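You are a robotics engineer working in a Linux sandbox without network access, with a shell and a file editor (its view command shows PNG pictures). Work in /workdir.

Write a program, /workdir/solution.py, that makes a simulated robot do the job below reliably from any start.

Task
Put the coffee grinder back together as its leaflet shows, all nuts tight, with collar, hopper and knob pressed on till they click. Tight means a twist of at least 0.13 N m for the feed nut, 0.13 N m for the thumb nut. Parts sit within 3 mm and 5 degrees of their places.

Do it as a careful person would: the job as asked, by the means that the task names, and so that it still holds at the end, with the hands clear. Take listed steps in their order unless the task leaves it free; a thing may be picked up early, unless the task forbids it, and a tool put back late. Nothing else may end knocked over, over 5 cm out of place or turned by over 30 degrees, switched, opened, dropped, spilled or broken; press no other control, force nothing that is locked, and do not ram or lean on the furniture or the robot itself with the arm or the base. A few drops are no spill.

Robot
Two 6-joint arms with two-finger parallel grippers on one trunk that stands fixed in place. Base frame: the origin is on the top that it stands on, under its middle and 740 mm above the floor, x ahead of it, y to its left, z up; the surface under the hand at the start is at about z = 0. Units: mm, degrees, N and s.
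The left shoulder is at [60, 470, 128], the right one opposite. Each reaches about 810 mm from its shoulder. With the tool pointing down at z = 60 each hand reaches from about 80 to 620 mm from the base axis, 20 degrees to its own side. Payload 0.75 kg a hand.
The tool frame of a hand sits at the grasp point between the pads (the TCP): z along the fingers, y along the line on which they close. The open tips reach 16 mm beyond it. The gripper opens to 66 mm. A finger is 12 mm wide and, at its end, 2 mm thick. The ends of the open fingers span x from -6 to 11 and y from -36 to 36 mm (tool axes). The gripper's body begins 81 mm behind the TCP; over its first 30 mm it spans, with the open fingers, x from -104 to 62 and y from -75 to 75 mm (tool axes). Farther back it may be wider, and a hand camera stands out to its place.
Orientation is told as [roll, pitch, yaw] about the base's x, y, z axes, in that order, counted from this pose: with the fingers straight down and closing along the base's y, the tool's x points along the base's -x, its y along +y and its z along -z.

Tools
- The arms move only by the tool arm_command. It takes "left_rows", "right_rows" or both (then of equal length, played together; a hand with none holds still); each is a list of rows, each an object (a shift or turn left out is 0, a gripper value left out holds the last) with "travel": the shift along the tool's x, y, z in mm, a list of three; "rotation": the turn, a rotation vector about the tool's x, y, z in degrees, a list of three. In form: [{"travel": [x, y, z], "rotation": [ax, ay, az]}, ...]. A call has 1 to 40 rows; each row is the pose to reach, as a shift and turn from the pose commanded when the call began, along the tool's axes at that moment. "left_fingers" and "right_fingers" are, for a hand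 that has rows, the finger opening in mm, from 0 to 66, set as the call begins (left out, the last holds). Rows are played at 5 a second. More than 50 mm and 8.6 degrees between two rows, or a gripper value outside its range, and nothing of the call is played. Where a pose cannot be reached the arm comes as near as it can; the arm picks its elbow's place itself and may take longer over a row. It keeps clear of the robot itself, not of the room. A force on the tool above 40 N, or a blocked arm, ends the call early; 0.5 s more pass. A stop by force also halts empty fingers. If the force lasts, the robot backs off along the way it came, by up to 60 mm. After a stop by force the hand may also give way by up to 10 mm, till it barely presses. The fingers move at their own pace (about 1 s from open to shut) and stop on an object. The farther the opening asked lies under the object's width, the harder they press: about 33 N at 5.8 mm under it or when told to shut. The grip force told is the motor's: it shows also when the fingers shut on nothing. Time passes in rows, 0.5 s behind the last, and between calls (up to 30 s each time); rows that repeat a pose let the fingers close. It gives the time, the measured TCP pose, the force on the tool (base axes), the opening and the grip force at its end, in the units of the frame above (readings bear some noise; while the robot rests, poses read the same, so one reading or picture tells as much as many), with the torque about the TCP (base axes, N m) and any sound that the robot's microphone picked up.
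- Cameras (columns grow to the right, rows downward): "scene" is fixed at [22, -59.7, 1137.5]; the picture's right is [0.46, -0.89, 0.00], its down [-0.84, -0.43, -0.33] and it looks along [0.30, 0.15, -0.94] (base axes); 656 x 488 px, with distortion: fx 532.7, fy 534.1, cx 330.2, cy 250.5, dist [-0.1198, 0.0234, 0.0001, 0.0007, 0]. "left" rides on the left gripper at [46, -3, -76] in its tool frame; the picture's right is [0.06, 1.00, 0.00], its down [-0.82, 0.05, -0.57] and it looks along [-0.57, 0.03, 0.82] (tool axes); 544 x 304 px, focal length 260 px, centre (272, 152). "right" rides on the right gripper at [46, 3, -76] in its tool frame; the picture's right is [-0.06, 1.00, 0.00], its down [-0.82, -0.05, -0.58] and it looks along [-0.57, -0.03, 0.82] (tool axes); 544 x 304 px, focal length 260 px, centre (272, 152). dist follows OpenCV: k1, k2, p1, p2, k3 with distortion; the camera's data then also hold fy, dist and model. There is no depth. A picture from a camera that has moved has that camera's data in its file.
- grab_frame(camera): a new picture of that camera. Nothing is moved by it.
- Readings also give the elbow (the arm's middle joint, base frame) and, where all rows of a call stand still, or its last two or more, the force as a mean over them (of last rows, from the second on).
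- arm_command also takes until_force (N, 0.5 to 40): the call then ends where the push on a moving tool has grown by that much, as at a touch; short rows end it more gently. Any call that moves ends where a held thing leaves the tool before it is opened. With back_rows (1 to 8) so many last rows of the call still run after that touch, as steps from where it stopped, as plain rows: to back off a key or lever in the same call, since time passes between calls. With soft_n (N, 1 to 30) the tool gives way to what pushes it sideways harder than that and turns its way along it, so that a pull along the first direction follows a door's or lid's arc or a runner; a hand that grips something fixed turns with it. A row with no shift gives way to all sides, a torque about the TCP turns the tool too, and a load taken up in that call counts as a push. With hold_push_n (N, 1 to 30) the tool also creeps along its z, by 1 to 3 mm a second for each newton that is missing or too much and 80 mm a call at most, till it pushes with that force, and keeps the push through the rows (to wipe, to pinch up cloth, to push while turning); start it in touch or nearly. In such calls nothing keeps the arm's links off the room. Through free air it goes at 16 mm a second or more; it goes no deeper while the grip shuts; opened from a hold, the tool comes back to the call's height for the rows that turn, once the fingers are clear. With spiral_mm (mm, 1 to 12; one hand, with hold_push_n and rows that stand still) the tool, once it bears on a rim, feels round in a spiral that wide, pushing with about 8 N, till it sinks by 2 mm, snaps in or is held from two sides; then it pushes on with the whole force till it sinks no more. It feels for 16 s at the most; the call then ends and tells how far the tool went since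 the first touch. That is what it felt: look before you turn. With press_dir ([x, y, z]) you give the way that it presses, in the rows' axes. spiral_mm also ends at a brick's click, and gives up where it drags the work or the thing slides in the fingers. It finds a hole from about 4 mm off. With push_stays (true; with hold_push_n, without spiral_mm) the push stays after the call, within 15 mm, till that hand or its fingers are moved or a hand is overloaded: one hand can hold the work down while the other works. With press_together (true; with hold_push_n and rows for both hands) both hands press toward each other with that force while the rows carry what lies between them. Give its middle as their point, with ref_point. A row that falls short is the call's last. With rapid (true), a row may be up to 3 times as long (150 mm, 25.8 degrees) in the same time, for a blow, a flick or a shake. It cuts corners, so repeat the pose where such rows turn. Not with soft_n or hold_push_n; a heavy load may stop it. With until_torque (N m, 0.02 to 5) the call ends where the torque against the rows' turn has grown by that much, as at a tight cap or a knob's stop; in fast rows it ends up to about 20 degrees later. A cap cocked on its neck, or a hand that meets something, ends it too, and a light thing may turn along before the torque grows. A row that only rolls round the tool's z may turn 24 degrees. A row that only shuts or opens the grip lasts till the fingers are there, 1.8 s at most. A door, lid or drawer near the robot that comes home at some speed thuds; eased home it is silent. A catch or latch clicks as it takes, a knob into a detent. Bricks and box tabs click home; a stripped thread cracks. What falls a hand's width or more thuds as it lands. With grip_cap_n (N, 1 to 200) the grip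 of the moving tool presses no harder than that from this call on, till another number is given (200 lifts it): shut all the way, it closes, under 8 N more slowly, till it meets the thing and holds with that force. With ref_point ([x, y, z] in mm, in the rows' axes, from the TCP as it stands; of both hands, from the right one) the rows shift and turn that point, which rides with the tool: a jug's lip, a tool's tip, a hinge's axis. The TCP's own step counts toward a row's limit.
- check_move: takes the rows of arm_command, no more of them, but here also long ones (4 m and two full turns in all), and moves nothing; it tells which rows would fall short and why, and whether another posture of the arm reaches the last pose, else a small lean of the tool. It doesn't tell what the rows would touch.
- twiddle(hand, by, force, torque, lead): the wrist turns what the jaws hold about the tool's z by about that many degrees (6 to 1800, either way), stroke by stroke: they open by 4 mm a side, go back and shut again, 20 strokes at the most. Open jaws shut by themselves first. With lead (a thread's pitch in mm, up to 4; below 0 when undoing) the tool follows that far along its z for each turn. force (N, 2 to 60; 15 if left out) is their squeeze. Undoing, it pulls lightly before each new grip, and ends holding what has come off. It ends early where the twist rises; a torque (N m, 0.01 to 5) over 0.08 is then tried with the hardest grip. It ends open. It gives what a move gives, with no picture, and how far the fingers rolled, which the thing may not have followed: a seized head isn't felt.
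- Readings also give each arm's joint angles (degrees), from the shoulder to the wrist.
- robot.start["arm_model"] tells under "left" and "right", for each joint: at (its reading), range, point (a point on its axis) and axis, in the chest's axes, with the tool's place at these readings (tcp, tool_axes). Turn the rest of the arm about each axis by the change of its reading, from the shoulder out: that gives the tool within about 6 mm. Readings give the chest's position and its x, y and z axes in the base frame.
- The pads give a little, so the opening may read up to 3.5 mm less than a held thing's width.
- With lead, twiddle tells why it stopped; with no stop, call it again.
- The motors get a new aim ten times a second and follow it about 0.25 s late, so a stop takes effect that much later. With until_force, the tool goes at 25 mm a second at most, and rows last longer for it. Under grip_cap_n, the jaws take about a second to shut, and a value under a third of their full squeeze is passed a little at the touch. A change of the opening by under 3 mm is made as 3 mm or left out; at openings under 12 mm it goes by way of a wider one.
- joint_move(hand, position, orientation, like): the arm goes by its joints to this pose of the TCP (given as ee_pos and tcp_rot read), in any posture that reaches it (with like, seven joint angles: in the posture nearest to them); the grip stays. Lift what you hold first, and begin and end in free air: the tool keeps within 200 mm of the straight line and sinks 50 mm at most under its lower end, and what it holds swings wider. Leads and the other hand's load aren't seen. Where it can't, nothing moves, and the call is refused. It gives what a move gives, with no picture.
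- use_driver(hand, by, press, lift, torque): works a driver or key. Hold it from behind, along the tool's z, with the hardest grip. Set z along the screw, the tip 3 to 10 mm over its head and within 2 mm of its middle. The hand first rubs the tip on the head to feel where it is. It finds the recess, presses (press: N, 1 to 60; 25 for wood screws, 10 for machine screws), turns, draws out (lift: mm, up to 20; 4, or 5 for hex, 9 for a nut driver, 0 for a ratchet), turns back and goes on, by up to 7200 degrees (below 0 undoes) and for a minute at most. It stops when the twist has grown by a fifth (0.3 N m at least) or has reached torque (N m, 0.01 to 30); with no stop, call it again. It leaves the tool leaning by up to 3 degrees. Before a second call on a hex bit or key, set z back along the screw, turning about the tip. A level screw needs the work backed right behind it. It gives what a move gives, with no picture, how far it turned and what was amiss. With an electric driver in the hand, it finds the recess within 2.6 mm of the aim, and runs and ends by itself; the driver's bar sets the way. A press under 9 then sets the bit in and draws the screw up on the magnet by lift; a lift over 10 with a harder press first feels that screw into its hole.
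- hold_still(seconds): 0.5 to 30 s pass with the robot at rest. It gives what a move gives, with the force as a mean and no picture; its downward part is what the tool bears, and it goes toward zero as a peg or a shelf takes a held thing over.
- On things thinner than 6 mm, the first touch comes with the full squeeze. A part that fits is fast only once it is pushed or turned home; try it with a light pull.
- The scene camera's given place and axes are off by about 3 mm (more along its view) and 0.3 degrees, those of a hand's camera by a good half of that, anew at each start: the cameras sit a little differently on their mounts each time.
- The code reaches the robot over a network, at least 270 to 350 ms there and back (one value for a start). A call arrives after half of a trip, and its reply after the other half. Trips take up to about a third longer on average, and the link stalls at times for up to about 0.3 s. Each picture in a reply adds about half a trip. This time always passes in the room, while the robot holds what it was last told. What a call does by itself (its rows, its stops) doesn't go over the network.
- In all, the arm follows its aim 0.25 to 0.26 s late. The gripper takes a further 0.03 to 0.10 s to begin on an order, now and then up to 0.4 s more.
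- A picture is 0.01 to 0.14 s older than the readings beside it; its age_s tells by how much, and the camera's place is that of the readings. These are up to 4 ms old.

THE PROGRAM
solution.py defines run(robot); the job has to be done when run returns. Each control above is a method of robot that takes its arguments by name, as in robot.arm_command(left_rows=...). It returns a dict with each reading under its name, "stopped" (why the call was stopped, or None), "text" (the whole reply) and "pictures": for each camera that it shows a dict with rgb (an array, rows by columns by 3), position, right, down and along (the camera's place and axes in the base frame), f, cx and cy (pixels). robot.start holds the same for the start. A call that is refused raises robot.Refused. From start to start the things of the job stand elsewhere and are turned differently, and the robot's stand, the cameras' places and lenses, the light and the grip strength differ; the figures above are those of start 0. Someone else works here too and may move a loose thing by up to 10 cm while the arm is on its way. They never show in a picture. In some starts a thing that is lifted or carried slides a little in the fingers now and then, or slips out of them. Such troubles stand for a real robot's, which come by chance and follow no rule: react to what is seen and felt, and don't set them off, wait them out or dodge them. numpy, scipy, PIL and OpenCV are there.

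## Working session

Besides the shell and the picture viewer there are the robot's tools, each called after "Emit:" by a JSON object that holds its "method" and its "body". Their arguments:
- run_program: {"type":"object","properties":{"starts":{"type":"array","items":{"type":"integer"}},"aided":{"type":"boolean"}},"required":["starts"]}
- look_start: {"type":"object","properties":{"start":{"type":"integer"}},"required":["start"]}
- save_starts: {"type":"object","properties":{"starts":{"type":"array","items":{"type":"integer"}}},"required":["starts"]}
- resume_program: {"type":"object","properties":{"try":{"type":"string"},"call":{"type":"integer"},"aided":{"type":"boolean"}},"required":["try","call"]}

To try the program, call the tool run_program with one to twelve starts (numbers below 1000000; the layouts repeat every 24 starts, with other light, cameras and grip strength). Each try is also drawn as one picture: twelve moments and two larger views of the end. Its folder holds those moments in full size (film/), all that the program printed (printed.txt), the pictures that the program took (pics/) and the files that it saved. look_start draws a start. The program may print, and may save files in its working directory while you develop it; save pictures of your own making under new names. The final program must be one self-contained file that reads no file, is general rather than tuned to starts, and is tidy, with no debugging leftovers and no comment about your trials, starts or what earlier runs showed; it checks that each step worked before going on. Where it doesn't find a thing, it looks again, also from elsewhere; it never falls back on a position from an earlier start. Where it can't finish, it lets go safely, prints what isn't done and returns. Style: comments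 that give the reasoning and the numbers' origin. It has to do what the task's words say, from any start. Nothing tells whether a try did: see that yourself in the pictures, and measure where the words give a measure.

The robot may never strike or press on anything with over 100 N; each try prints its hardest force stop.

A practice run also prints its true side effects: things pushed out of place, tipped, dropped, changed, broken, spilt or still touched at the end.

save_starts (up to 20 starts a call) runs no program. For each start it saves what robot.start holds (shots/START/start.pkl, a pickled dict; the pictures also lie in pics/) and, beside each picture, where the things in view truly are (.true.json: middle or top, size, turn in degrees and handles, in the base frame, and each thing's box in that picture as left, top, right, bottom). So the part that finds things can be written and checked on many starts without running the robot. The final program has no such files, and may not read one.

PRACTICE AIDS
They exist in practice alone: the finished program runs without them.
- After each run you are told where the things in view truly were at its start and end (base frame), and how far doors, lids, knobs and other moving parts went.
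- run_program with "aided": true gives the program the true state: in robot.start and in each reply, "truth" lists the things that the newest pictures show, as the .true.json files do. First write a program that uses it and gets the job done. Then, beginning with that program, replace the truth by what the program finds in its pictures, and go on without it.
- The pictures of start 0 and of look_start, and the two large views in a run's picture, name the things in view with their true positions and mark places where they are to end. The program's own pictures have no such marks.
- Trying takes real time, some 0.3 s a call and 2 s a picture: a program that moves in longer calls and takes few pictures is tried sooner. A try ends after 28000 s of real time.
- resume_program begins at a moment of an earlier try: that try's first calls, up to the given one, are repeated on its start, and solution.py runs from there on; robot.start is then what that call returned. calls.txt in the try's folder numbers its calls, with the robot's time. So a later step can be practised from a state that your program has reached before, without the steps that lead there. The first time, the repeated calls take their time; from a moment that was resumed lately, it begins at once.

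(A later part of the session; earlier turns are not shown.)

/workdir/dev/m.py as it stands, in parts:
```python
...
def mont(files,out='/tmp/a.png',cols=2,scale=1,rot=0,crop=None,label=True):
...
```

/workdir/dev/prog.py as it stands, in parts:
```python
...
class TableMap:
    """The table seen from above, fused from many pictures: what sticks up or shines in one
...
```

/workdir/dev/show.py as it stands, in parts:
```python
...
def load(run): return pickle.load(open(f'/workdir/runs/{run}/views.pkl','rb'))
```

```bash
cd /workdir; cat src/c_room.py src/d_arm.py
```

```text
# ----------------------------------------------------------------- obstacles
# The robot is a cloud of balls (rows of x, y, z, radius); the room is upright cylinders
# (rows of x, y, radius, bottom, top) and boxes (pose of the middle, half sizes).


def ball_grid(xs, ys, zs, radius):
    return np.array([(x, y, z, radius) for x in xs for y in ys for z in zs], float)


# A finger's cross-sections along the tool's z: (z, x from, x to, y from, y to, ball).
FINGER_SECTIONS = ((15.5, -1.4, 8.8, 0, 2, 1), (11, -3, 9.6, 0.4, 4, 1.5),
                   (5, -5, 10.7, 1, 7, 2), (-2, -8, 12, 1.8, 10.5, 3),
                   (-10, -11, 13.5, 2.6, 14.5, 4), (-19, -14.5, 15.5, 3.5, 19, 5),
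                   (-30, -18.5, 20, 4.7, 21, 6), (-43, -24, 27, 6, 24, 8),
                   (-57, -26, 30, 6, 26, 9), (-72, -26, 24, 6, 28, 10))
FINGER_BALLS = np.vstack([ball_grid(np.linspace(x0 + r, x1 - r, 4), (y0 + r, y1 - r), [z], r)
                          for z, x0, x1, y0, y1, r in FINGER_SECTIONS])
# The body, after the robot's data: rail, camera, the block across from it, motor.
BODY_BALLS = np.vstack([ball_grid([-10, 10], np.linspace(-58, 58, 6), [-97], 18),
                        ball_grid([44], [-6, 6], [-92], 19),
                        ball_grid([-86, -64, -42], [-10, 10], [-100, -116], 20),
                        ball_grid([0], [0], [-125, -160, -195], 38)])


def hand_balls(width):
    fingers = [(FINGER_BALLS + [0, width / 2, 0, 0]) * [1, side, 1, 1] for side in (-1, 1)]
    return np.vstack(fingers + [BODY_BALLS])


def moved(T, balls):
    return np.column_stack([apply(T, balls[:, :3]), balls[:, 3]])


class Solids:
    def __init__(self, cylinders=(), boxes=()):
        self.cylinders = np.array(cylinders, float).reshape(-1, 5)
        self.boxes = list(boxes)

    def __add__(self, other):
        return Solids(np.vstack([self.cylinders, other.cylinders]), self.boxes + other.boxes)

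    def gaps(self, balls):
        """Each ball's distance to the nearest solid, below zero where they overlap."""
        gap = np.full(len(balls), 500.0)
        if len(self.cylinders):
            x, y, radius, bottom, top = self.cylinders.T
            out = np.hypot(balls[:, :1] - x, balls[:, 1:2] - y) - radius
            up = np.maximum(bottom - balls[:, 2:3], balls[:, 2:3] - top)
            gap = np.where((out > 0) & (up > 0), np.hypot(out, up), np.maximum(out, up)).min(1)
        for T, half in self.boxes:
            d = np.abs((balls[:, :3] - T[:3, 3]) @ T[:3, :3]) - half
            gap = np.minimum(gap, np.linalg.norm(np.maximum(d, 0), axis=1)
                             + np.minimum(d.max(1), 0))
        return gap - balls[:, 3]

# ---------------------------------------------------------------------- arms

# Joint ranges with a few degrees to spare. The elbow is kept off straight (11 degrees)
# and the wrist off its singularity (0), where the arm would swing round.
LOWEST = np.radians([-170, -95, 27, -170, 14, -170])
HIGHEST = np.radians([170, 67, 165, 170, 121, 170])
# Friction: how far each joint stops short of its command, from moves back and forth.
PLAY = np.radians([0.08, 0.85, 0.25, 0.1, 0.12, 0.1])


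class Stopped(Failed):
    """A move ended early."""


def sag(side, q):
    """How far the joints hang beyond their command; fitted to free moves."""
    reach = np.hypot(*(forward(side, q)[:2, 3] - SHOULDER[side][:2]))
    return np.radians([0, 0.17 + 0.0019 * reach, 0.4, 0, 0, 0])


def between(a, b, t):
    """The pose that share of the way from a to b."""
    return pose(a[:3, 3] + t * (b[:3, 3] - a[:3, 3]),
                turn(t * turn_of(b[:3, :3] @ a[:3, :3].T)) @ a[:3, :3])


def joint_line(stops):
    """Joint angles every 2 degrees along straight joint moves through these stops."""
    return np.vstack([stops[0]] + [
        np.linspace(a, b, 2 + int(np.degrees(np.abs(b - a).max()) / 2))[1:]
        for a, b in zip(stops, stops[1:])])


class Arm:
    """One arm. Its poses are true ones, not those of its readings; joint angles are as read."""

    def __init__(self, robot, side):
        self.robot, self.side = robot, side
        self.lag = np.zeros(6)  # the share of PLAY taken up, from the last motion
        self.load = np.zeros((0, 4))  # what the hand holds, as balls in the tool frame
        self.take(robot.start)
        self.told_mount = inv(self.read) @ camera_pose(robot.start["pictures"][side])
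        self.camera_seat = self.told_mount
        self.set_errors(np.zeros(len(ERROR_SPREAD)))

    def set_errors(self, errors):
        self.errors = errors
        self.offset = np.radians(errors[:6])
        self.mount = pose(self.camera_seat[:3, 3] + errors[6:9],
                          turn(errors[9:12]) @ self.camera_seat[:3, :3])
        self.stand = (pose(SHOULDER[self.side] + errors[12:15], turn([*errors[15:], 0]))
                      @ pose(-SHOULDER[self.side]))

    # ---- readings

    def take(self, reply):
        def value(name):
            return reply[f"{self.side}_{name}"]

        turned = Rotation.from_euler("xyz", value("tcp_rot"), degrees=True).as_matrix()
        self.read = pose(value("ee_pos"), turned @ TOOL_DOWN)
        # The pose is told more finely than the joints are.
        told, solved = joints_of(self.side, value("joint angles")), inverse(self.side, self.read)
        self.q = solved if solved is not None and np.abs(solved - told).max() < 0.05 else told
        self.width, self.force = value("gripper_width"), np.array(value("wrist_force"))
        self.reply = reply
        return reply

    def pose_at(self, q):
        return self.stand @ forward(self.side, q + self.offset)

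    def joints_for(self, T):
        q = inverse(self.side, inv(self.stand) @ T)
        return None if q is None else q - self.offset

    @property
    def tool(self):
        return self.pose_at(self.q)

    def look(self):
        return View(self, self.robot.grab_frame(camera=self.side)["pictures"][self.side])

    # ---- planning

    def solve(self, T):
        """Joint angles for a pose, or None where the arm can't take it."""
        q = self.joints_for(T)
        return None if q is None or (q < LOWEST).any() or (q > HIGHEST).any() else q

    def balls(self, q, width, load):
        """The upper arm's knee, the forearm, the hand and its load, in the base frame."""
        elbow, wrist, T, _ = links(self.side, q + self.offset)
        knee = SHOULDER[self.side] + rot_z(q[0]) @ rot_y(q[1]) @ (UPPER_ARM * UP)
        middles = np.vstack([knee, elbow + np.outer(np.linspace(0, 1, 7), wrist - elbow)])
        return np.vstack([np.column_stack([middles, np.full(8, 38.0)]),
                          moved(self.stand @ T, np.vstack([hand_balls(width), load]))])

    def gap(self, q, solids, width):
        """The room left round the arm and its load."""
        balls = self.balls(q, width, self.load)
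        return min(solids.gaps(balls).min(), (balls[:, 2] - balls[:, 3]).min())

    def raised(self, q, height):
        """The arm with its wrist that much higher, drawn in where it has to be."""
        T = forward(self.side, q)
        inward = -level(np.degrees(q[0]))
        for back in range(0, 301, 20):
            found = inverse(self.side, shifted(T, height * UP + back * inward))
            if found is not None and found[2] > min(q[2], np.radians(45)):
                return np.clip(found, LOWEST, HIGHEST)
        return q

    def route(self, goal, solids, width):
        """A joint path with 25 mm of room, or as much as its two ends leave."""
        start = self.q
        ends = [self.gap(q, solids, width) for q in (start, goal)]
        best = -np.inf, None
        for first, last in sorted(itertools.product((0, 40, 90, 150, 220, 300), repeat=2), key=sum):
            path = joint_line([start, self.raised(start, first) if first else start,
                               self.raised(goal, last) if last else goal, goal])
            tips = np.array([forward(self.side, q)[:3, 3] for q in path])
            along = np.r_[0, np.cumsum(np.linalg.norm(np.diff(tips, axis=0), axis=1))]
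            # The room asked for grows away from the ends, where the arm is fast.
            need = np.minimum(25, np.minimum(ends[0] - 2 + 0.15 * along,
                                             ends[1] - 2 + 0.15 * (along[-1] - along)))
            worst = np.inf
            for q, room in zip(path, need):
                worst = min(worst, self.gap(q, solids, width) - room)
                if worst < best[0]:
                    break
            if worst >= 0:
                return path
            best = max(best, (worst, path), key=lambda b: b[0])
        if best[0] < -12:
            raise Failed(f"the {self.side} arm finds no free way")
        return best[1]

    # ---- moving

    def command(self, rows, fingers=None, **options):
        options[f"{self.side}_rows"] = rows
        if fingers is not None:
            options[f"{self.side}_fingers"] = float(np.clip(fingers, 0, 66))
        return self.take(self.robot.arm_command(**options))

    def rows_through(self, path):
        """Rows that bring the joints to these angles, allowing for sag and friction."""
        q = self.q
        start = inv(forward(self.side, q - sag(self.side, q) + self.lag * PLAY))
        rows = []
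        for wanted in path:
            moving = np.abs(wanted - q) > np.radians(0.04)
            self.lag = np.where(moving, np.sign(wanted - q), self.lag)
            q = np.where(moving, wanted, q)
            step = start @ forward(self.side, wanted - sag(self.side, wanted) + self.lag * PLAY)
            rows.append({"travel": step[:3, 3].tolist(),
                         "rotation": turn_of(step[:3, :3]).tolist()})
        return rows

    def follow(self, path, fingers=None, pace=1.0, **options):
        """Run along a dense joint path, easing in and out."""
        poses = [forward(self.side, q) for q in path]
        # At full pace a row takes 28 mm, 5.5 degrees of turn or 6 of a joint, which
        # leaves room under the robot's limits for taking up the play.
        effort = np.cumsum([0] + [
            max(np.linalg.norm(b[:3, 3] - a[:3, 3]) / 28,
                np.linalg.norm(turn_of(b[:3, :3] @ a[:3, :3].T)) / 5.5,
                np.degrees(np.abs(qb - qa).max()) / 6, 1e-6) / pace
            for a, b, qa, qb in zip(poses, poses[1:], path, path[1:])])
        steps = np.r_[0.5, np.ones(max(0, int(np.ceil(effort[-1] - 1.3)))), 0.6, 0.2]
        marks = np.cumsum(steps) / steps.sum() * effort[-1]
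        stops = np.column_stack([np.interp(marks, effort, joint) for joint in np.transpose(path)])
        # 30 rows turn by less than half a circle, so their rotation vectors don't wrap.
        for part in np.array_split(stops, -(-len(stops) // 30)):
            reply = self.command(self.rows_through(part), fingers, **options)
            fingers = None
            if reply["stopped"]:
                self.lag[:] = 0
                raise Stopped(reply["stopped"])

    def travel(self, T, solids, fingers=None):
        """Go to a pose round the obstacles."""
        goal = self.solve(T)
        if goal is None:
            raise Failed(f"a pose is out of the {self.side} arm's reach")
        self.follow(self.route(goal, solids, max(self.width, fingers or 0)), fingers)

    def line(self, T, fingers=None, pace=0.6, **options):
        """Go straight to a pose."""
        start = self.tool
        count = 2 + int(np.linalg.norm(T[:3, 3] - start[:3, 3]) / 5
                        + np.linalg.norm(turn_of(T[:3, :3] @ start[:3, :3].T)) / 3)
        path = [self.joints_for(between(start, T, t)) for t in np.linspace(0, 1, count)[1:]]
        if any(q is None for q in path):
            raise Failed(f"a line leaves the {self.side} arm's reach")
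        self.follow(np.unwrap([self.q] + path, axis=0), fingers, pace, **options)

    def settle(self, T, point=(0, 0, 16), side=0.4, height=1.0, angle=0.7, tries=6):
        """Creep to a pose till a point of the tool is within these tolerances of it."""
        scale = 1 / np.array([side, side, height, angle, angle, 2 * angle])
        for _ in range(tries):
            now = self.tool
            at = apply(now, point)
            error = scale * np.r_[apply(T, point) - at, turn_of(T[:3, :3] @ now[:3, :3].T)]
            if max(np.hypot(*error[:2]), abs(error[2]), np.hypot(*error[3:5]), abs(error[5])) < 1:
                return True
            J = scale[:, None] * jacobian(self.side, self.q + self.offset, at)
            step = np.linalg.solve(J.T @ J + 400 * np.eye(6), J.T @ error)
            if step[1] * self.lag[1] < 0:
                # Turning the shoulder back costs twice its play, which is not known well;
                # the other joints do it where they can.
                K = J * [1, 0, 1, 1, 1, 1]
                other = np.linalg.solve(K.T @ K + 400 * np.eye(6), K.T @ error)
                if np.linalg.norm(K @ other - error) < 0.7:
                    step = other
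            reply = self.command(self.rows_through([self.q + step]) * 2)
            if reply["stopped"]:
                raise Stopped(reply["stopped"])
        return False

    def fingers(self, width, **options):
        return self.command([{"travel": [0, 0, 0]}] * 3, width, **options)

    def aim(self, target, distance, R, off=24.0):
        """The pose in which the camera sees a target that far away, that many degrees off
        the tool's z: at 24 it shows between the open fingers."""
        ray = R @ [-np.sin(np.radians(off)), 0, np.cos(np.radians(off))]
        return pose(target - distance * ray - R @ self.mount[:3, 3], R)
```

```bash
cd /workdir; cat src/e_shape.py src/f_parts.py src/g_find.py
```

```text
# -------------------------------------------------------------------- shapes


class Shape:
    """Turned pieces, each (x, y, outline): the outline's corners are (radius, height),
    counter-clockwise. Straight edges, each a pair of ends, may be added."""

    def __init__(self, *pieces, lines=()):
        self.pieces, self.lines = pieces, tuple(lines)
        faces, points, tangents, outward = [], [], [], []
        for x, y, outline in pieces:
            a = np.array(outline, float)
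            b = np.roll(a, -1, axis=0)
            normals = unit((b - a)[:, ::-1] * [1, -1])
            faces += [(x, y, *p, *q, *n) for p, q, n in zip(a, b, normals) if p[0] or q[0]]
            for (radius, z), n in zip(a, unit(normals + np.roll(normals, 1, axis=0))):
                if radius:
                    t = np.linspace(0, 2 * np.pi, int(12 + 1.5 * radius), endpoint=False)
                    out = np.column_stack([np.cos(t), np.sin(t), 0 * t])
                    points.append([x, y, z] + radius * out)
                    tangents.append(np.cross(UP, out))
                    outward.append(n[0] * out + n[1] * UP)
        for a, b in np.array(self.lines, float).reshape(-1, 2, 3):
            t = np.linspace(0.08, 0.92, 2 + int(np.linalg.norm(b - a) / 7))
            points.append(a + np.outer(t, b - a))
            tangents.append(np.tile(unit(b - a), (len(t), 1)))
            outward.append(np.tile(UP, (len(t), 1)))
        self.faces = np.array(faces)
        self.rims = tuple(np.vstack(rows) for rows in (points, tangents, outward))
        # Points inside the body, a little behind the middle of each face.
        self.body = np.array([[x, y, (z0 + z1) / 2 - nz] + ((r0 + r1) / 2 - nr) * level(a)
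                              for x, y, r0, z0, r1, z1, nr, nz in faces
                              for a in np.arange(0, 360, 6000 / (1 + (r0 + r1) * np.hypot(
                                  r1 - r0, z1 - z0)) + 15)])
        self.radius = np.hypot(*self.rims[0][:, :2].T).max()
        self.height = self.rims[0][:, 2].max()

    def hits(self, starts, ends):
        """For each segment, the share of its length at which it first meets the shape
        (inf where it doesn't)."""
        x, y, r0, z0, r1, z1 = self.faces[:, :6].T
        # Every face is a cone; a flat one is given a hundredth of a millimetre of height.
        rise = np.where(z1 == z0, 0.01, z1 - z0)
        slope = (r1 - r0) / rise
        starts = np.broadcast_to(starts, np.shape(ends))
        px, py, pz = starts[:, :1] - x, starts[:, 1:2] - y, starts[:, 2:] - z0
        dx, dy, dz = (ends - starts).T[:, :, None]
        r, dr = r0 + slope * pz, slope * dz
        a, b = dx ** 2 + dy ** 2 - dr ** 2, px * dx + py * dy - r * dr
        first = np.full(a.shape, np.inf)
        with np.errstate(invalid="ignore", divide="ignore"):
            root = np.sqrt(b ** 2 - a * (px ** 2 + py ** 2 - r ** 2))
            for t in ((-b - root) / a, (-b + root) / a):
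                share = (pz + t * dz) / rise
                first = np.where((t > 0) & (t < 1) & (share >= 0) & (share <= 1) & (t < first),
                                 t, first)
        return first.min(1)

    def edges(self, eye):
        """Points and directions of the edges that show from there: rims and silhouettes."""
        points, tangents, outward = ([rows] for rows in self.rims)
        for x, y, r0, z0, r1, z1, nr, nz in self.faces[self.faces[:, 6] > 0.3]:
            # The silhouette lies where the face's normal is square to the line of sight.
            c = (r0 - nz * (eye[2] - z0) / nr) / np.hypot(eye[0] - x, eye[1] - y)
            count = int(np.hypot(r1 - r0, z1 - z0) ** 0.7 / 1.5)
            if abs(c) < 1 and count:
                t = (np.arange(count)[:, None] + 0.5) / count
                for side in (-1, 1):
                    out = level(heading(eye[:2] - [x, y]) + side * np.degrees(np.arccos(c)))
                    along = (r1 - r0) * out + (z1 - z0) * UP
                    points.append([x, y, z0] + r0 * out + t * along)
                    tangents.append(np.tile(unit(along), (count, 1)))
                    outward.append(np.tile(nr * out + nz * UP, (count, 1)))
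        points, tangents, outward = map(np.vstack, (points, tangents, outward))
        shows = np.isinf(self.hits(eye, points + 0.2 * outward))
        return points[shows], tangents[shows]


def rod(radius, bottom, top):
    return [(0, bottom), (radius, bottom), (radius, top), (0, top)]


def ring(bore, radius, bottom, top):
    return [(bore, bottom), (radius, bottom), (radius, top), (bore, top)]


# ------------------------------------------------------- shapes in pictures


def outline_in(view, shape, T, screens=()):
    """A posed shape's visible edge points, their pixels and their normals there.

    screens are other (shape, pose) that may stand in the way.
    """
    points, tangents = shape.edges(apply(inv(T), view.eye))
    points, tangents = apply(T, points), tangents @ T[:3, :3].T
    uv, depth = view.project(points)
    keep = (depth > 30) & view.sees(uv)
    for other, at in screens:
        if keep.any():
            back = inv(at)
            near = points[keep] + 0.5 * unit(view.eye - points[keep])
            keep[keep] = np.isinf(other.hits(apply(back, view.eye), apply(back, near)))
    points, uv = points[keep], uv[keep]
    along = view.project(points + 0.1 * tangents[keep])[0] - uv
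    return points, uv, unit(along[:, ::-1] * [-1, 1])


def agreement(view, shape, T, shifts, screens=()):
    """For each shift of a posed shape, how many of its edge points lie on a like-turned
    edge of the picture (clutter cancels out), and how many there are."""
    points, uv, normal = outline_in(view, shape, T, screens)
    if not len(uv):
        return np.zeros(len(shifts)), 0
    doubled = np.column_stack([normal[:, 0] ** 2 - normal[:, 1] ** 2, 2 * normal.prod(1)])
    found = sample(view.grain, view.project(points + shifts[:, None])[0])
    return np.einsum("spk,pk->s", found, doubled), len(uv)


def grid(reach, step, axes=np.eye(3)[:2]):
    """Shifts that fill a disc in the plane of two axes."""
    ticks = np.arange(-(reach // step), reach // step + 1) * step
    flat = np.array([(a, b) for a in ticks for b in ticks if np.hypot(a, b) <= reach])
    return flat @ axes


def search(shape, poses, views, shifts, screens=()):
    """Of these poses, each with these shifts, the one that agrees best, and its score."""
    best = -np.inf, poses[0]
    for T in poses:
        sums, counts = zip(*(agreement(view, shape, T, shifts, screens) for view in views))
        scores = sum(sums) / (sum(counts) + 10)
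        best = max(best, (scores.max(), shifted(T, shifts[scores.argmax()])), key=lambda b: b[0])
    return best[1], best[0]


def nearest_edges(view, uv, normal, reach):
    """How far along each normal the picture's edge lies, and how clear it is (0 to 1)."""
    steps = np.arange(-reach - 1, reach + 1.01, 0.5)
    across = uv[:, None] + normal[:, None] * steps[:, None]
    tangent = normal[:, None, ::-1] * [-1, 1]
    colours = sum(sample(view.smooth, across + k * tangent) for k in (-1.2, 0, 1.2)) / 3
    slope = np.linalg.norm(colours[:, 2:] - colours[:, :-2], axis=2)
    # Grain makes slopes of 2 or so; a clear edge has 6 and more, and more in bright light.
    clear = slope ** 2 / (slope ** 2 + (4 + 0.025 * colours[:, 1:-1].mean(2)) ** 2)
    peak = (slope[:, 1:-1] >= slope[:, :-2]) & (slope[:, 1:-1] > slope[:, 2:])
    merit = peak * (clear * slope ** 0.3)[:, 1:-1] * np.exp(-(steps[2:-2] / reach) ** 2)
    rows, k = np.arange(len(uv)), merit.argmax(1) + 1
    before, top, after = slope[rows, k - 1], slope[rows, k], slope[rows, k + 1]
    fine = np.clip((after - before) / (4 * np.maximum(2 * top - before - after, 1e-6)), -0.3, 0.3)
    return steps[k + 1] + fine, clear[rows, k] * (merit.max(1) > 0)


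def edge_rows(view, shape, T, reach, screens=()):
    """Per edge point: the pixels that it moves across its edge for each shift (mm) and
    turn (degrees) of the shape, how far off the picture's edge lies, and how clear it is."""
    points, uv, normal = outline_in(view, shape, T, screens)
    if not len(uv):
        return np.zeros((0, 8))
    pull = np.column_stack([((view.project(points + 0.1 * axis)[0] - uv) * normal).sum(1) / 0.1
                            for axis in np.eye(3)])
    return np.column_stack([pull, np.radians(np.cross(points - T[:3, 3], pull)),
                            *nearest_edges(view, uv, normal, reach)])


def normal_equations(J, miss, clear, reach, spread, x=0.0):
    """Least squares over edge points that plays down strays; x is the way gone so far.

    Neighbouring points err alike, so each counts as if it were a whole pixel unsure.
    """
    step = np.zeros(J.shape[1])
    for _ in range(4):
        weight = clear / (1 + ((miss - J @ step) / (0.4 * reach)) ** 2)
        H, g = J.T @ (J * weight[:, None]), J.T @ (weight * miss)
        step = np.linalg.solve(H + np.diag(spread ** -2.0), g - x / spread ** 2)
    return H, g, step


def fit(shape, T, views, spread, screens=(), axes=np.eye(3), reaches=(4, 3, 2, 1.5, 1.5)):
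    """Move a shape from pose T till its edges lie on those of the pictures.

    spread is how far it may be off, in shifts (mm) and turns (degrees) along axes.
    Returns the pose, the share of its edges that were found, and the error left in each
    of these six.
    """
    spread = np.maximum(spread, 1e-3)
    x, start = np.zeros(6), T
    for reach in reaches:
        rows = np.vstack([edge_rows(view, shape, T, reach, screens) for view in views])
        J, miss, clear = np.hstack([rows[:, :3] @ axes, rows[:, 3:6] @ axes]), *rows[:, 6:].T
        H, _, step = normal_equations(J, miss, clear, reach, spread, x)
        x += step
        T = pose(start[:3, 3] + axes @ x[:3], turn(axes @ x[3:]) @ start[:3, :3])
    share = (clear * (np.abs(miss - J @ step) < 0.9)).sum() / (len(miss) + 5)
    return T, share, np.sqrt(np.diag(np.linalg.inv(H + np.diag(spread ** -2.0))))

# --------------------------------------------------------------------- parts
# All sizes were measured by fitting these outlines to close pictures from several sides.
# A part's frame has its origin under its foot, as it stands in the grinder. The grinder's
# frame lies on the table under the tower's axis, with x to its front.

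PLATE_TOP, CHAMBER_FLOOR, TOWER_TOP, STUD_TOP, SHAFT_TOP = 14.0, 124.0, 143.0, 175.0, 155.0
STUDS = [tuple(42 * level(a)[:2]) for a in (60, 180, 300)]
SOCKET, PIN, BRACKET, CUP_MARK = (98, -58), (98, 58), (78, 0), (90, 0)
PLATE_CORNERS = [(x, y, PLATE_TOP) for x, y in ((-56, -76), (124.5, -76), (124.5, 76), (-56, 76))]
BASE = Shape(
    (0, 0, [(0, PLATE_TOP), (52, PLATE_TOP), (52, 125), (52, TOWER_TOP), (28.8, TOWER_TOP),
            (28.8, CHAMBER_FLOOR), (3.6, CHAMBER_FLOOR), (3.6, TOWER_TOP), (2.2, TOWER_TOP),
            (2.2, SHAFT_TOP), (0, SHAFT_TOP)]),
    *[(*stud, rod(2.9, TOWER_TOP, STUD_TOP)) for stud in STUDS],
    (*SOCKET, ring(10.1, 14.1, PLATE_TOP, 31.7)), (*PIN, rod(2.6, PLATE_TOP, 25)),
    (*BRACKET, ring(11.2, 17, 113, 121)),
    (*CUP_MARK, [(25.3, PLATE_TOP), (26.9, PLATE_TOP)]),
    lines=zip(PLATE_CORNERS, PLATE_CORNERS[1:] + PLATE_CORNERS[:1]))


class Kind:
    """A sort of part: its shape and colour, where the fingers take it (height on its
    axis, and its width there) and where in the grinder each of that sort belongs."""

    def __init__(self, name, outline, colour, grip, seats, more=()):
        self.name, self.colour, self.shape = name, colour, Shape((0, 0, outline), *more)
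        self.grip_height, self.grip_width = grip
        self.seats = [upright(*seat) for seat in seats]
        self.round = not more


WASHER = Kind("thrust washer", ring(4.2, 12.7, 0, 8), "brass", (6.2, 25.4), [(0, 0, 124)])
CARRIER = Kind("burr carrier", [(4.1, 0), (26, 0), (26, 3.6), (8.1, 3.6), (8.1, 12.4), (4.1, 12.4)],
               "red", (9.6, 16.2), [(0, 0, 132)])
BURR = Kind("lower burr", [(9.3, 0), (24, 0), (24, 8), (9.3, 7.5)],
            "steel", (6.4, 48), [(0, 0, 135.6)])
FEED_NUT = Kind("feed nut", [(0, 0), (11.3, 0), (11.3, 2.6), (9.4, 2.6), (9.4, 21), (4.9, 25.2),
                             (0, 25.2)], "black", (13.5, 18.8), [(0, 0, 144.4)])
SPRING = Kind("die spring", ring(4, 5.8, 0, 14.5), "blue", (9.5, 11.6),
              [(*stud, TOWER_TOP) for stud in STUDS])
HOLDER = Kind("upper burr holder", [(12.8, 0), (23, 0), (23, 12), (35.9, 12), (35.9, 18.6),
                                    (17.9, 19), (17.9, 34), (12.8, 34)],
              "black", (26.5, 35.8), [(0, 0, 146)],
              [(*stud, ring(3.5, 10.1, 12, 18.6)) for stud in STUDS])
THUMB_NUT = Kind("thumb nut", [(3.8, 0), (7.4, 0), (7.4, 13), (9.6, 15), (9.6, 26.8), (0, 26.8),
                               (0, 10), (3.8, 10)],
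                 "brass", (21, 19.4), [(*stud, 164.6) for stud in STUDS])
COLLAR = Kind("grind collar", ring(18.4, 26.7, 0, 12.5), "red", (8.5, 53.4), [(0, 0, 165)])
HOPPER = Kind("hopper", [(9, 0), (12.4, 0), (12.4, 6.5), (30, 27.2), (30, 59.5), (26.7, 59.5),
                         (26.7, 30), (20.8, 30), (9, 7.5)], "cream", (48, 60), [(0, 0, 174)])
GUARD = Kind("bean guard", [(0, 0), (25.5, 0), (25.5, 2.6), (5.1, 7.2), (5.1, 21.7), (0, 21.7)],
             "steel", (15, 10.2), [(0, 0, 204)])
LID = Kind("hopper lid", [(0, 0), (25.1, 0), (25.1, 5.7), (30.4, 5.7), (30.4, 10.7), (28.9, 12.3),
                          (7.4, 15.8), (7.4, 17.8), (10, 17.8), (10, 26.7), (8, 28.8), (0, 28.8)],
           "wood", (22.5, 20), [(0, 0, 227.8)])
BRUSH = Kind("brush", [(0, 0), (8.9, 0), (8.9, 37), (6.9, 40), (6.9, 48.5), (8.3, 66), (0, 66)],
             "wood", (31, 17.8), [(*SOCKET, PLATE_TOP)])
KNOB = Kind("knob", [(0, 0), (12.8, 0), (12.8, 16.7), (11.1, 19), (0, 19)],
            "orange", (11, 25.6), [(*PIN, PLATE_TOP)])
SPOUT = Kind("spout", [(0, 0), (9.4, 0), (9.4, 25.7), (14, 25.7), (14, 39.6), (12, 41.6), (0, 41.6)],
             "brass", (34, 28), [(*BRACKET, 95.3)])
CUP = Kind("dosing cup", [(0, 0), (25.5, 0), (26.9, 1.6), (26.9, 54.7), (25.8, 54.7), (25.8, 3.8),
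                          (24.3, 2.3), (0, 2.3)], "steel", (38, 53.8), [(*CUP_MARK, PLATE_TOP)])
# In the leaflet's order.
KINDS = (WASHER, CARRIER, BURR, FEED_NUT, SPRING, HOLDER, THUMB_NUT, COLLAR, HOPPER, GUARD, LID,
         BRUSH, KNOB, SPOUT, CUP)

# ------------------------------------------------------------ finding things


class Thing:
    def __init__(self, kind, T):
        self.kind, self.pose = kind, T

    @property
    def middle(self):
        return apply(self.pose, [0, 0, self.kind.shape.height / 2])

    def cylinders(self):
        """Upright cylinders round it."""
        shape = self.kind.shape
        if self.pose[2, 2] > 0.95:
            return [(*apply(self.pose, [x, y, 0])[:2], max(r for r, _ in outline),
                     *(self.pose[2, 3] + np.sort([z for _, z in outline])[[0, -1]]))
                    for x, y, outline in shape.pieces]
        points = apply(self.pose, shape.rims[0])
        return [(*self.middle[:2], np.hypot(*(points - self.middle)[:, :2].T).max(),
                 points[:, 2].min(), points[:, 2].max())]


def resting(kind, where, tilt=0, yaw=0.0):
    """The pose of a part on the table with its middle over a point, its axis tilted by
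    that much from upright toward the yaw."""
    T = pose(R=rot_z(np.radians(yaw)) @ rot_y(np.radians(tilt)))
    middle = apply(T, [0, 0, kind.shape.height / 2])
    return shifted(T, [where[0] - middle[0], where[1] - middle[1],
                       -apply(T, kind.shape.rims[0])[:, 2].min()])


class TableMap:
    """The table seen from above, fused from many pictures: what sticks up or shines in one
    is outvoted by the others. It holds colours (over the table's own) and edge density."""

    CELL = 3.0

    def __init__(self, views, base=None):
        self.xs, self.ys = np.arange(-30, 700, self.CELL), np.arange(-480, 780, self.CELL)
        cells = np.stack(np.meshgrid(self.xs, self.ys, [6.0], indexing="ij"), -1)[:, :, 0]
        self.cells = cells
        layers = np.full((len(views), *cells.shape[:2], 4), np.nan, np.float32)
        for layer, view in zip(layers, views):
            uv, depth = view.project(cells)
            seen = (view.sees(uv.reshape(-1, 2), 4).reshape(depth.shape) & (depth > 50)
                    & (np.linalg.norm(cells - view.eye, axis=2) < 580))
            if seen.sum() > 50:
                colour = sample(view.smooth, uv)[seen]
                view.white = np.median(colour, 0)
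                busy = cv2.GaussianBlur(np.linalg.norm(view.grain, axis=2), (0, 0), 2.5)
                layer[seen] = np.column_stack([colour / view.white, sample(busy, uv)[seen]])
        layers.sort(axis=0)
        self.count = np.isfinite(layers[..., 0]).sum(0)

        def quantile(share):
            rank = (self.count * share).astype(int)[None, :, :, None]
            return np.nan_to_num(np.take_along_axis(layers, rank, 0)[0])

        self.colour, self.busy = quantile(0.5)[..., :3], quantile(0.3)[..., 3]

    def disc(self, radius):
        size = 2 * int(radius / self.CELL) + 1
        return cv2.getStructuringElement(cv2.MORPH_ELLIPSE, (size, size))

    def taken(self):
        """Cells with something on them: edges, and the small holes among these."""
        mask = (self.busy > 0.17).astype(np.uint8)
        _, labels, stats, _ = cv2.connectedComponentsWithStats(1 - mask, connectivity=4)
        return mask | (stats[labels, cv2.CC_STAT_AREA] * self.CELL ** 2 < 3000)

    def blobs(self):
        """Middles and radii of the round lumps in what is taken."""
        depth = cv2.GaussianBlur(cv2.distanceTransform(self.taken(), cv2.DIST_L2, 5), (0, 0), 1)
        peaks = np.argwhere((depth >= cv2.dilate(depth, self.disc(9))) & (depth > 1.2))
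        found = []
        for i, j in sorted(peaks, key=lambda p: -depth[tuple(p)]):
            if all(np.linalg.norm(self.cells[i, j] - other) > 14 for other, _ in found):
                found.append((self.cells[i, j], (depth[i, j] + 0.5) * self.CELL))
        return found


def best_views(views, point, radius, screens, count):
    """The nearest pictures that show the place round a point."""
    ball = point + radius * np.vstack([np.eye(3)[:2], -np.eye(3)[:2], UP])
    ranked = []
    for view in views:
        uv, depth = view.project(ball)
        shows = view.sees(uv) & (depth > 40)
        for shape, T in screens:
            if shows.any():
                shows &= np.isinf(shape.hits(apply(inv(T), view.eye), apply(inv(T), ball)))
        if shows.sum() >= 3:
            ranked.append((np.linalg.norm(view.eye - point) / shows.sum(), view))
    return [view for _, view in sorted(ranked, key=lambda r: r[0])[:count]]


def tint(shape, T, views):
    """A posed shape's redness, blueness and brightness, as logarithms over the table's."""
    colours = [np.ones((1, 3))]
    for view in views:
        uv, _ = view.project(apply(T, shape.body))
        uv = uv[view.sees(uv)]
        if len(uv):
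            colours.append(sample(view.smooth, uv[None])[0] / view.white)
    r, g, b = np.log(np.vstack(colours) + 0.05).T
    return np.median([r - g, b - g, (r + g + b) / 3], axis=1)
```

```bash
cd /workdir; cat dev/common.py dev/rec.py dev/show.py dev/m.py dev/prep.py dev/t_det2.py dev/build.py solution.py; ls /tmp/sv*.pkl; ls start0/pics; cat dev/dims3.py
```

```text
import sys,pickle,time,os;sys.path.insert(0,'/workdir/dev')
from prog import *
from rec import Rec
np.set_printoptions(precision=2,suppress=True,linewidth=200)
def survey0(arms,solids):
    SURVEY={'left':((250,440),(430,300),(180,240),(290,100)),'right':((280,-280),(400,-170),(190,-150))}
    TURNS=((-120,5),(-65,-15),(-10,10),(45,-12),(100,12))
    V=[]
    for h,a in arms.items(): a.travel(park(h),solids)
    for h,a in arms.items():
        for k,(x,y) in enumerate(SURVEY[h]):
            out=heading(np.array([x,y])-SHOULDER[h][:2])
            for t,l in TURNS[::1 if k%2 else -1]:
                T=pose((x,y,270),tool_axes(out+t*(1 if h=='right' else -1),l));q=a.solve(T)
                if q is None or a.gap(q,solids,66)<0: continue
                a.travel(T,solids);r=a.robot.grab_frame(camera=h);v=View(a,r['pictures'][h]);v.tag='survey';v.truth=r.get('truth');V.append(v)
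        a.travel(park(h),solids)
    return V
def park(h): return pose((250,410 if h=='left' else -470,310),tool_axes(0))
"""Recording wrapper round the robot (development only)."""
import pickle,numpy as np
class Rec:
    def __init__(s,robot):
        s._r=robot;s.log=[];s.n=0;s.Refused=robot.Refused;s.start=robot.start;s.tag=None
    def __getattr__(s,name):
        if name.startswith('_'): raise AttributeError(name)
        f=getattr(s._r,name)
        def call(**k):
            r=f(**k);s.n+=1
            s.log.append(dict(n=s.n,name=name,k=k,tag=s.tag,r={a:b for a,b in r.items() if a!='pictures'}))
            return r
        return call
    def __getstate__(s): return {'n':s.n}
    def __setstate__(s,d): s.__dict__.update(d)
    def save(s): pickle.dump(s.log,open('log.pkl','wb'))
from common import *
from m import mont
def overlay(v,items,size=260,pad=1.25,screens=(),draw=True,centre=None,half=None):
    """crop round the first item, zoomed, upright"""
    sh,T=items[0]
    uv=v.project(apply(T,sh.rims[0]))[0];c=(uv.max(0)+uv.min(0))/2 if centre is None else np.array(centre,float);h=half or np.ptp(uv,axis=0).max()/2*pad+3
    k=size/2/h;M=np.array([[-k,0,size/2+k*c[0]],[0,-k,size/2+k*c[1]]])
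    im=cv2.warpAffine(v.rgb,M,(size,size),flags=cv2.INTER_CUBIC)
    m=im.mean()
    if m<90: im=(255*(im/255.)**0.65).astype(np.uint8)
    if draw:
      for (sh,T),col in zip(items,[(0,255,0),(255,0,255),(0,255,255)]*9):
        _,uv,n=outline_in(v,sh,T,screens)
        for p in uv@M[:,:2].T+M[:,2]: cv2.circle(im,tuple(np.round(p*8).astype(int)),7,col,-1,cv2.LINE_AA,3)
    return im
def load(run): return pickle.load(open(f'/workdir/runs/{run}/views.pkl','rb'))
import sys
from PIL import Image, ImageDraw
def mont(files,out='/tmp/a.png',cols=2,scale=1,rot=0,crop=None,label=True):
    ims=[]
    for f in files:
        i=Image.open(f).convert('RGB') if isinstance(f,str) else Image.fromarray(f)
        if rot: i=i.rotate(rot)
        if crop: i=i.crop(crop)
        i=i.resize((int(i.width*scale),int(i.height*scale)),Image.BICUBIC)
        if label and isinstance(f,str): ImageDraw.Draw(i).text((2,2),f.split('/')[-1],fill=(255,255,0))
        ims.append(i)
    w=max(i.width for i in ims);h=max(i.height for i in ims)
    rows=(len(ims)+cols-1)//cols
    M=Image.new('RGB',(w*cols,h*rows))
    for k,i in enumerate(ims): M.paste(i,((k%cols)*w,(k//cols)*h))
    M.save(out)
from common import *
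for s in (0,1,2,3,6,7,9,12):
    arms,V=pickle.load(open(f'/workdir/runs/015_start{s}/views.pkl','rb'));t=time.time()
    for h,a in arms.items(): seat_camera(a,[v for v in V if v.arm is a])
    P=calibrate(list(arms.values()),V);TR={}
    for v in V:
        for o in v.truth or []: TR[(o['name'],*o['centre'])]=o
    print(s,len(V),len(P),len(TR),round(time.time()-t,1),*[a.errors[[0,1,2,3,4,5,12,13,14,15,16]] for a in arms.values()])
    pickle.dump((arms,V,P,list(TR.values())),open(f'/tmp/sv{s}.pkl','wb'))
print({o['name']:o['size'] for o in TR.values()})
from show import *
R=pickle.load(open('/tmp/det0.pkl','rb'))+pickle.load(open('/tmp/det6.pkl','rb'))
for k in KINDS:
    A=np.array([(*row[k.name],r) for s,p,r,t,row in R if t==k.name]);print(k.name[:12].ljust(12),len(A),'min',A.min(0),'max',A.max(0))
    lo,hi=A[:,1:4].min(0)-[.1,.12,.25],A[:,1:4].max(0)+[.1,.12,.25]
    F=sorted([(round(row[k.name][0],2),t or f'{s}:{p[0]:.0f},{p[1]:.0f}') for s,p,r,t,row in R if t!=k.name and (np.array(row[k.name][1:4])>lo).all() and (np.array(row[k.name][1:4])<hi).all()])[::-1]
    print('      rivals',[(float(a),b) for a,b in F[:5]])
import glob
src=''.join(open(f).read() for f in sorted(glob.glob('/workdir/src/*.py')))
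open('/workdir/dev/prog.py','w').write(src)
import sys; sys.path.insert(0,'/workdir/dev')
from common import *
def run(robot):
    robot=Rec(robot);arms={h:Arm(robot,h) for h in('left','right')}
    solids=Solids([(0,0,55,0,120),(0,0,30,0,1200)],[(pose((300,0,100)),(300,700,100)),(pose((300,715,400)),(900,100,900)),(pose((810,0,400)),(100,900,900))])
    V=survey0(arms,solids)
    pickle.dump((arms,V),open('views.pkl','wb'))
/tmp/sv0.pkl
/tmp/sv1.pkl
/tmp/sv12.pkl
/tmp/sv2.pkl
/tmp/sv3.pkl
/tmp/sv6.pkl
/tmp/sv7.pkl
/tmp/sv9.pkl
000_left.json
000_left.png
000_right.json
000_right.png
000_scene.json
000_scene.png
from dims import *
import dims2
from dims2 import plate,B
bpar=dict(r=51.8,z0=14,z1=126,z2=144,c=28.7,fl=124,sr=3.5,sm=146,s2=2.4,st=156,e=42,ur=2.8,ut=175,b=58,f=123,w=77,cx=88,cr=26.6,kx=94,ky=60,kr=15.5,kb=10,kt=32,px=94,py=60,pr=3,pt=26,bx=78,br=17,bb=10.5,b0=114,b1=122,g1x=59,g1y=14,g2x=76,g2y=30,gt=22)
def bbuild(r,z0,z1,z2,c,fl,sr,sm,s2,st,e,ur,ut,b,f,w,cx,cr,kx,ky,kr,kb,kt,px,py,pr,pt,bx,br,bb,b0,b1,g1x,g1y,g2x,g2y,gt):
    return [(0,0,[(0,z0),(r,z0),(r,z1),(r,z2),(c,z2),(c,fl),(sr,fl),(sr,sm),(s2,sm),(s2,st),(0,st)])]+[(*(e*level(k))[:2],rod(ur,z2,ut)) for k in(60,180,300)]+[
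     (cx,0,[(cr-.8,z0),(cr+.8,z0),(cr,z0+.05)][:2]+[(cr+.8,z0+.02)]),(kx,-ky,ring(kb,kr,z0,kt)),(px,py,rod(pr,z0,pt)),(bx,0,ring(bb,br,b0,b1))]+[(x,s*y,rod(2,z0,gt)) for x,y in((g1x,g1y),(g2x,g2y)) for s in(-1,1)]
blines=lambda *p:plate(p[13],p[14],p[15],p[1])
S={'washer':[(0,0,ring(4.2,12.7,0,8))],'carrier':[(0,0,[(4.1,0),(26,0),(26,3.6),(8.1,3.6),(8.1,12.4),(4.1,12.4)])],'spring':[(0,0,ring(4,5.8,0,14.3))],
 'brush':[(0,0,[(0,0),(8.9,0),(8.9,37),(6.9,40),(6.9,48.5),(8.3,66),(0,66)])],'knob':[(0,0,[(0,0),(12.8,0),(12.8,16.7),(11.1,19),(0,19)])],
 'feed':[(0,0,[(0,0),(11.2,0),(11.2,2),(9.4,3.5),(9.4,20.7),(4.9,25),(0,25)])],'burr':[(0,0,[(9.4,0),(24,0),(24,8),(9.4,7.5)])],'collar':[(0,0,ring(18.3,26.7,0,12.6))],
 'spout':[(0,0,[(0,0),(9.4,0),(9.4,25.6),(13.9,25.6),(13.9,39.5),(11.9,41.5),(0,41.5)])],'guard':[(0,0,[(0,0),(25.4,0),(25.4,2.5),(5.1,7.2),(5.1,21.7),(0,21.7)])],
 'lid':[(0,0,[(0,0),(24.7,0),(24.7,6),(30.4,6),(30.4,11),(7.2,13),(7.2,18),(10,18),(10,27),(8,29),(0,29)])]}
def things(run):
    V=V13 if run==13 else V14
    P=dict(carrier=(400,365),spring=(469,470),brush=(477,342),knob=(289.5,257),burr=(91,168),collar=(162,87),spout=(212,-32),guard=(583,-71),lid=(501,-269))
    out=[[k,Shape(*S[k]),upright(*p)] for k,p in P.items()]
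    out.append(['base',Shape(*bbuild(**bpar),lines=blines(*bpar.values())),upright(332,143.5,0,-72.6)])
    return out,[v for v in V if v.tag!='gripper']
def grav(side,q):
    e,w,T,ax=links(side,q);s=SHOULDER[side];pts=[(s+e)/2,(e+w)/2,(w+T[:3,3])/2];m=[.8,.9,1.0]
    piv=[s,s,e,w,w];tau=[sum(mm*np.cross(p-piv[j],-UP)@ax[j] for p,mm in list(zip(pts,m))[(0,0,1,2,2)[j]:]) for j in range(1,5)]
    return np.array(tau)/np.array([700,400,100,100])
SP=np.r_[[1]*3,[3]*3,[.5]*3,[.2]*3,[3]*3,[.5]*2,[.5]*4,[1.5]*3,.3]
GROUPS=dict(base=slice(12,15),tilt=slice(15,17),flex=slice(17,21),links=slice(21,24),f=slice(24,25))
def cam(v,x,seat):
    side=v.arm.side;q=v.q+np.radians(x[:6]);q[1:5]+=np.radians(x[17:21])*grav(side,v.q)
    e,w,T,_=links(side,q);s=SHOULDER[side];T=shifted(T,x[21]*unit(e-s)+x[22]*unit(w-e)+x[23]*T[:3,2])
    G=pose(s+x[12:15],turn([x[15],x[16],0]))@pose(-s)
    return G@T@inv(forward(side,v.q))@v.read@pose(seat[:3,3]+x[6:9],turn(x[9:12])@seat[:3,:3])
def stage2(TH,V,groups,iters=(4,3,2,1.5,1.5),verbose=True):
    arms=sorted({v.arm for v in V},key=lambda a:a.side);n=len(SP);sp=SP.copy()
    for k,s in GROUPS.items():
        if k not in groups: sp[s]=1e-3
    X=np.zeros((2,n));X[:,:6]=[np.degrees(a.offset) for a in arms];seats=[a.mount for a in arms];TH=[list(t) for t in TH]
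    def setcams():
        for v in V: i=arms.index(v.arm);v.camera=cam(v,X[i],seats[i]);v.eye=v.camera[:3,3]
    setcams();base=TH[-1]
    for t in TH[:-1]:
        near=[v for v in V if np.linalg.norm(v.eye-t[2][:3,3])<450];t[2]=search(t[1],[t[2]],near,grid(5,1))[0]
    for reach in iters:
        N=2*n+3*len(TH);H=np.diag(np.r_[sp,sp,np.tile([50,50,5],len(TH))]**-2.);g=np.zeros(N);g[:2*n]=-X.ravel()/np.tile(sp,2)**2;res=[]
        for v in V:
            i=arms.index(v.arm);dC=[cam(v,X[i]+1e-3*e,seats[i])@inv(v.camera) for e in np.eye(n)];dw=np.array([turn_of(d[:3,:3]) for d in dC])/1e-3
            for k,(name,sh,T) in enumerate(TH):
                if np.linalg.norm(v.eye-T[:3,3])>480 or not v.sees(v.project(apply(T,sh.rims[0]))[0]).any(): continue
                R=edge_rows(v,sh,T,reach,[] if name=='base' else [base[1:]])
                if len(R)<15 or R[:,7].mean()<.4: continue
                h,gg,st=normal_equations(R[:,:6],R[:,6],R[:,7],reach,np.array([1.5,1.5,1.5,.3,.3,.3]));h,gg=3*h,3*gg
                K=np.linalg.inv(np.eye(6)+h@np.diag([.3,.3,.3,.08,.08,.08])**2);h,gg=K@h,K@gg
                M=np.zeros((6,N));M[:3,i*n:i*n+n]=-np.array([(apply(d,T[:3,3])-T[:3,3])/1e-3 for d in dC]).T;M[3:,i*n:i*n+n]=-dw.T
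                M[0,2*n+3*k]=M[1,2*n+3*k+1]=1;M[5,2*n+3*k+2]=name=='base'
                chi=gg@np.linalg.solve(h+np.eye(6)*1e-2,gg);w=1/(1+chi/12)
                H+=w*M.T@h@M;g+=w*M.T@gg;res.append((chi,np.linalg.norm(v.eye-T[:3,3]),np.linalg.norm(st[:3]),name=='base'))
        d=np.linalg.solve(H,g);X+=d[:2*n].reshape(2,n)
        for t,s in zip(TH,d[2*n:].reshape(-1,3)): t[2]=pose(t[2][:3,3]+[s[0],s[1],0],rot_z(np.radians(s[2]))@t[2][:3,:3])
        setcams()
    res=np.array(res);near=res[:,1]<260
    print(groups,len(res),'chi',np.median(res[:,0]).round(2),np.log1p(res[:,0]/12).mean().round(4),'near mm',np.median(res[near,2]).round(2),np.percentile(res[near,2],90).round(2))
    if verbose: print(X[:,sp>.01])
    return TH
TRUE=dict(carrier=(395,370),spring=(463,476),brush=(472,348),burr=(89,171),collar=(160,91),spout=(211,-29),guard=(582,-66),lid=(502,-264))
if __name__=='__main__':
  TH,V=things(14)
  sh,T,D=measure(B,TH[-1][2],bpar,bbuild,prior=3,free=(5,5,.3,0,0,3),lines=blines,reaches=(5,4,3,2,2,1.5,1.5));TH[-1][1]=sh
  for g in ([],['base'],['flex'],['base','tilt'],['base','tilt','flex'],['base','tilt','flex','links']):
    R=stage2(TH,V,g);print(' '.join(str((t[2][:2,3]-TRUE[t[0]]).round(1)) for t in R if t[0] in TRUE))
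```

View /workdir/start0/pics/000_scene.png

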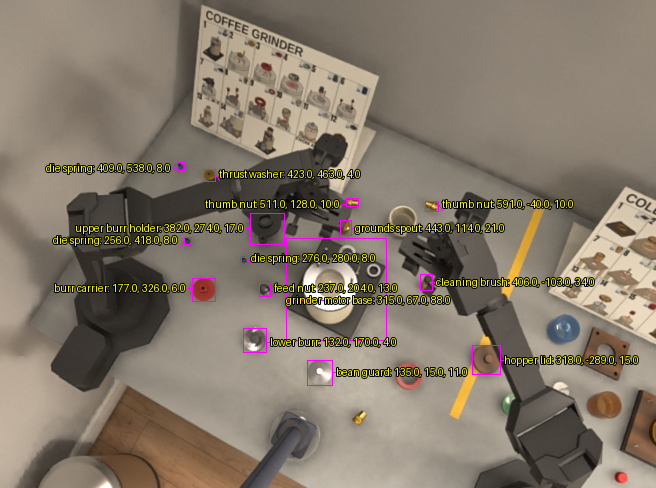

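```bash
cd /workdir; cat dev/t_det.py; python dev/build.py; cat > dev/t_map.py <<'E'
from show import *
ims=[]
for s in (0,2,9,12):
    arms,V,P,TR=pickle.load(open(f'/tmp/sv{s}.pkl','rb'))
    M=TableMap(V);im=np.clip(M.colour*140,0,255).astype(np.uint8)[::-1,::-1]
    ims.append(cv2.resize(im,None,fx=1.6,fy=1.6))
mont(ims,cols=2)
E
cd dev; python t_map.py
```

```text
from show import *
NAMES={'bean hopper':HOPPER,'speed knob':KNOB,'grounds spout':SPOUT,'cleaning brush':BRUSH};NAMES.update({k.name:k for k in KINDS})
def poses(kind,p):
    if kind is THUMB_NUT: return [resting(kind,p,90,a) for a in range(0,360,24)]
    return [resting(kind,p,0,a) for a in (range(0,120,12) if kind is HOLDER else [0])]
if __name__=='__main__':
  R=[]
  for s in map(int,sys.argv[1:]):
    arms,V,P,TR=pickle.load(open(f'/tmp/sv{s}.pkl','rb'));t=time.time();M=TableMap(V);Bl=M.blobs();t1=time.time()-t
    b=[o for o in TR if 'base' in o['name']][0];T=upright(*b['centre'][:2],0,b['yaw']-90)@pose((-34,0,0));scr=[(Shape((0,0,rod(54,0,145))),T)]
    Bl=[(p,r) for p,r in Bl if p[1]>-420 and p[1]<660 and not(p[0]>515 and p[1]>260) and r<60 and np.linalg.norm(p[:2]-b['centre'][:2])>85 and p[0]>40]
    for p,r in Bl:
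        d=[np.linalg.norm(p[:2]-o['centre'][:2]) for o in TR];o=TR[np.argmin(d)];true=NAMES.get(o['name']) if min(d)<22 else None
        W=best_views(V,p+5*UP,r*.7,scr,6);row={}
        if not W: continue
        for k in KINDS:
            Tk,sc=search(k.shape,poses(k,p),W,grid(12,1.5 if k.shape.radius<20 else 2));row[k.name]=(sc,*tint(k.shape,Tk,W),np.linalg.norm(Tk[:2,3]-p[:2]))
        R.append((s,p,r,true and true.name,row))
    print(s,len(Bl),t1,time.time()-t,'missed',[o['name'] for o in TR if min(np.linalg.norm(p[:2]-o['centre'][:2]) for p,r in Bl)>22][1:])
  pickle.dump(R,open(f'/tmp/det{sys.argv[1]}.pkl','wb'))
```

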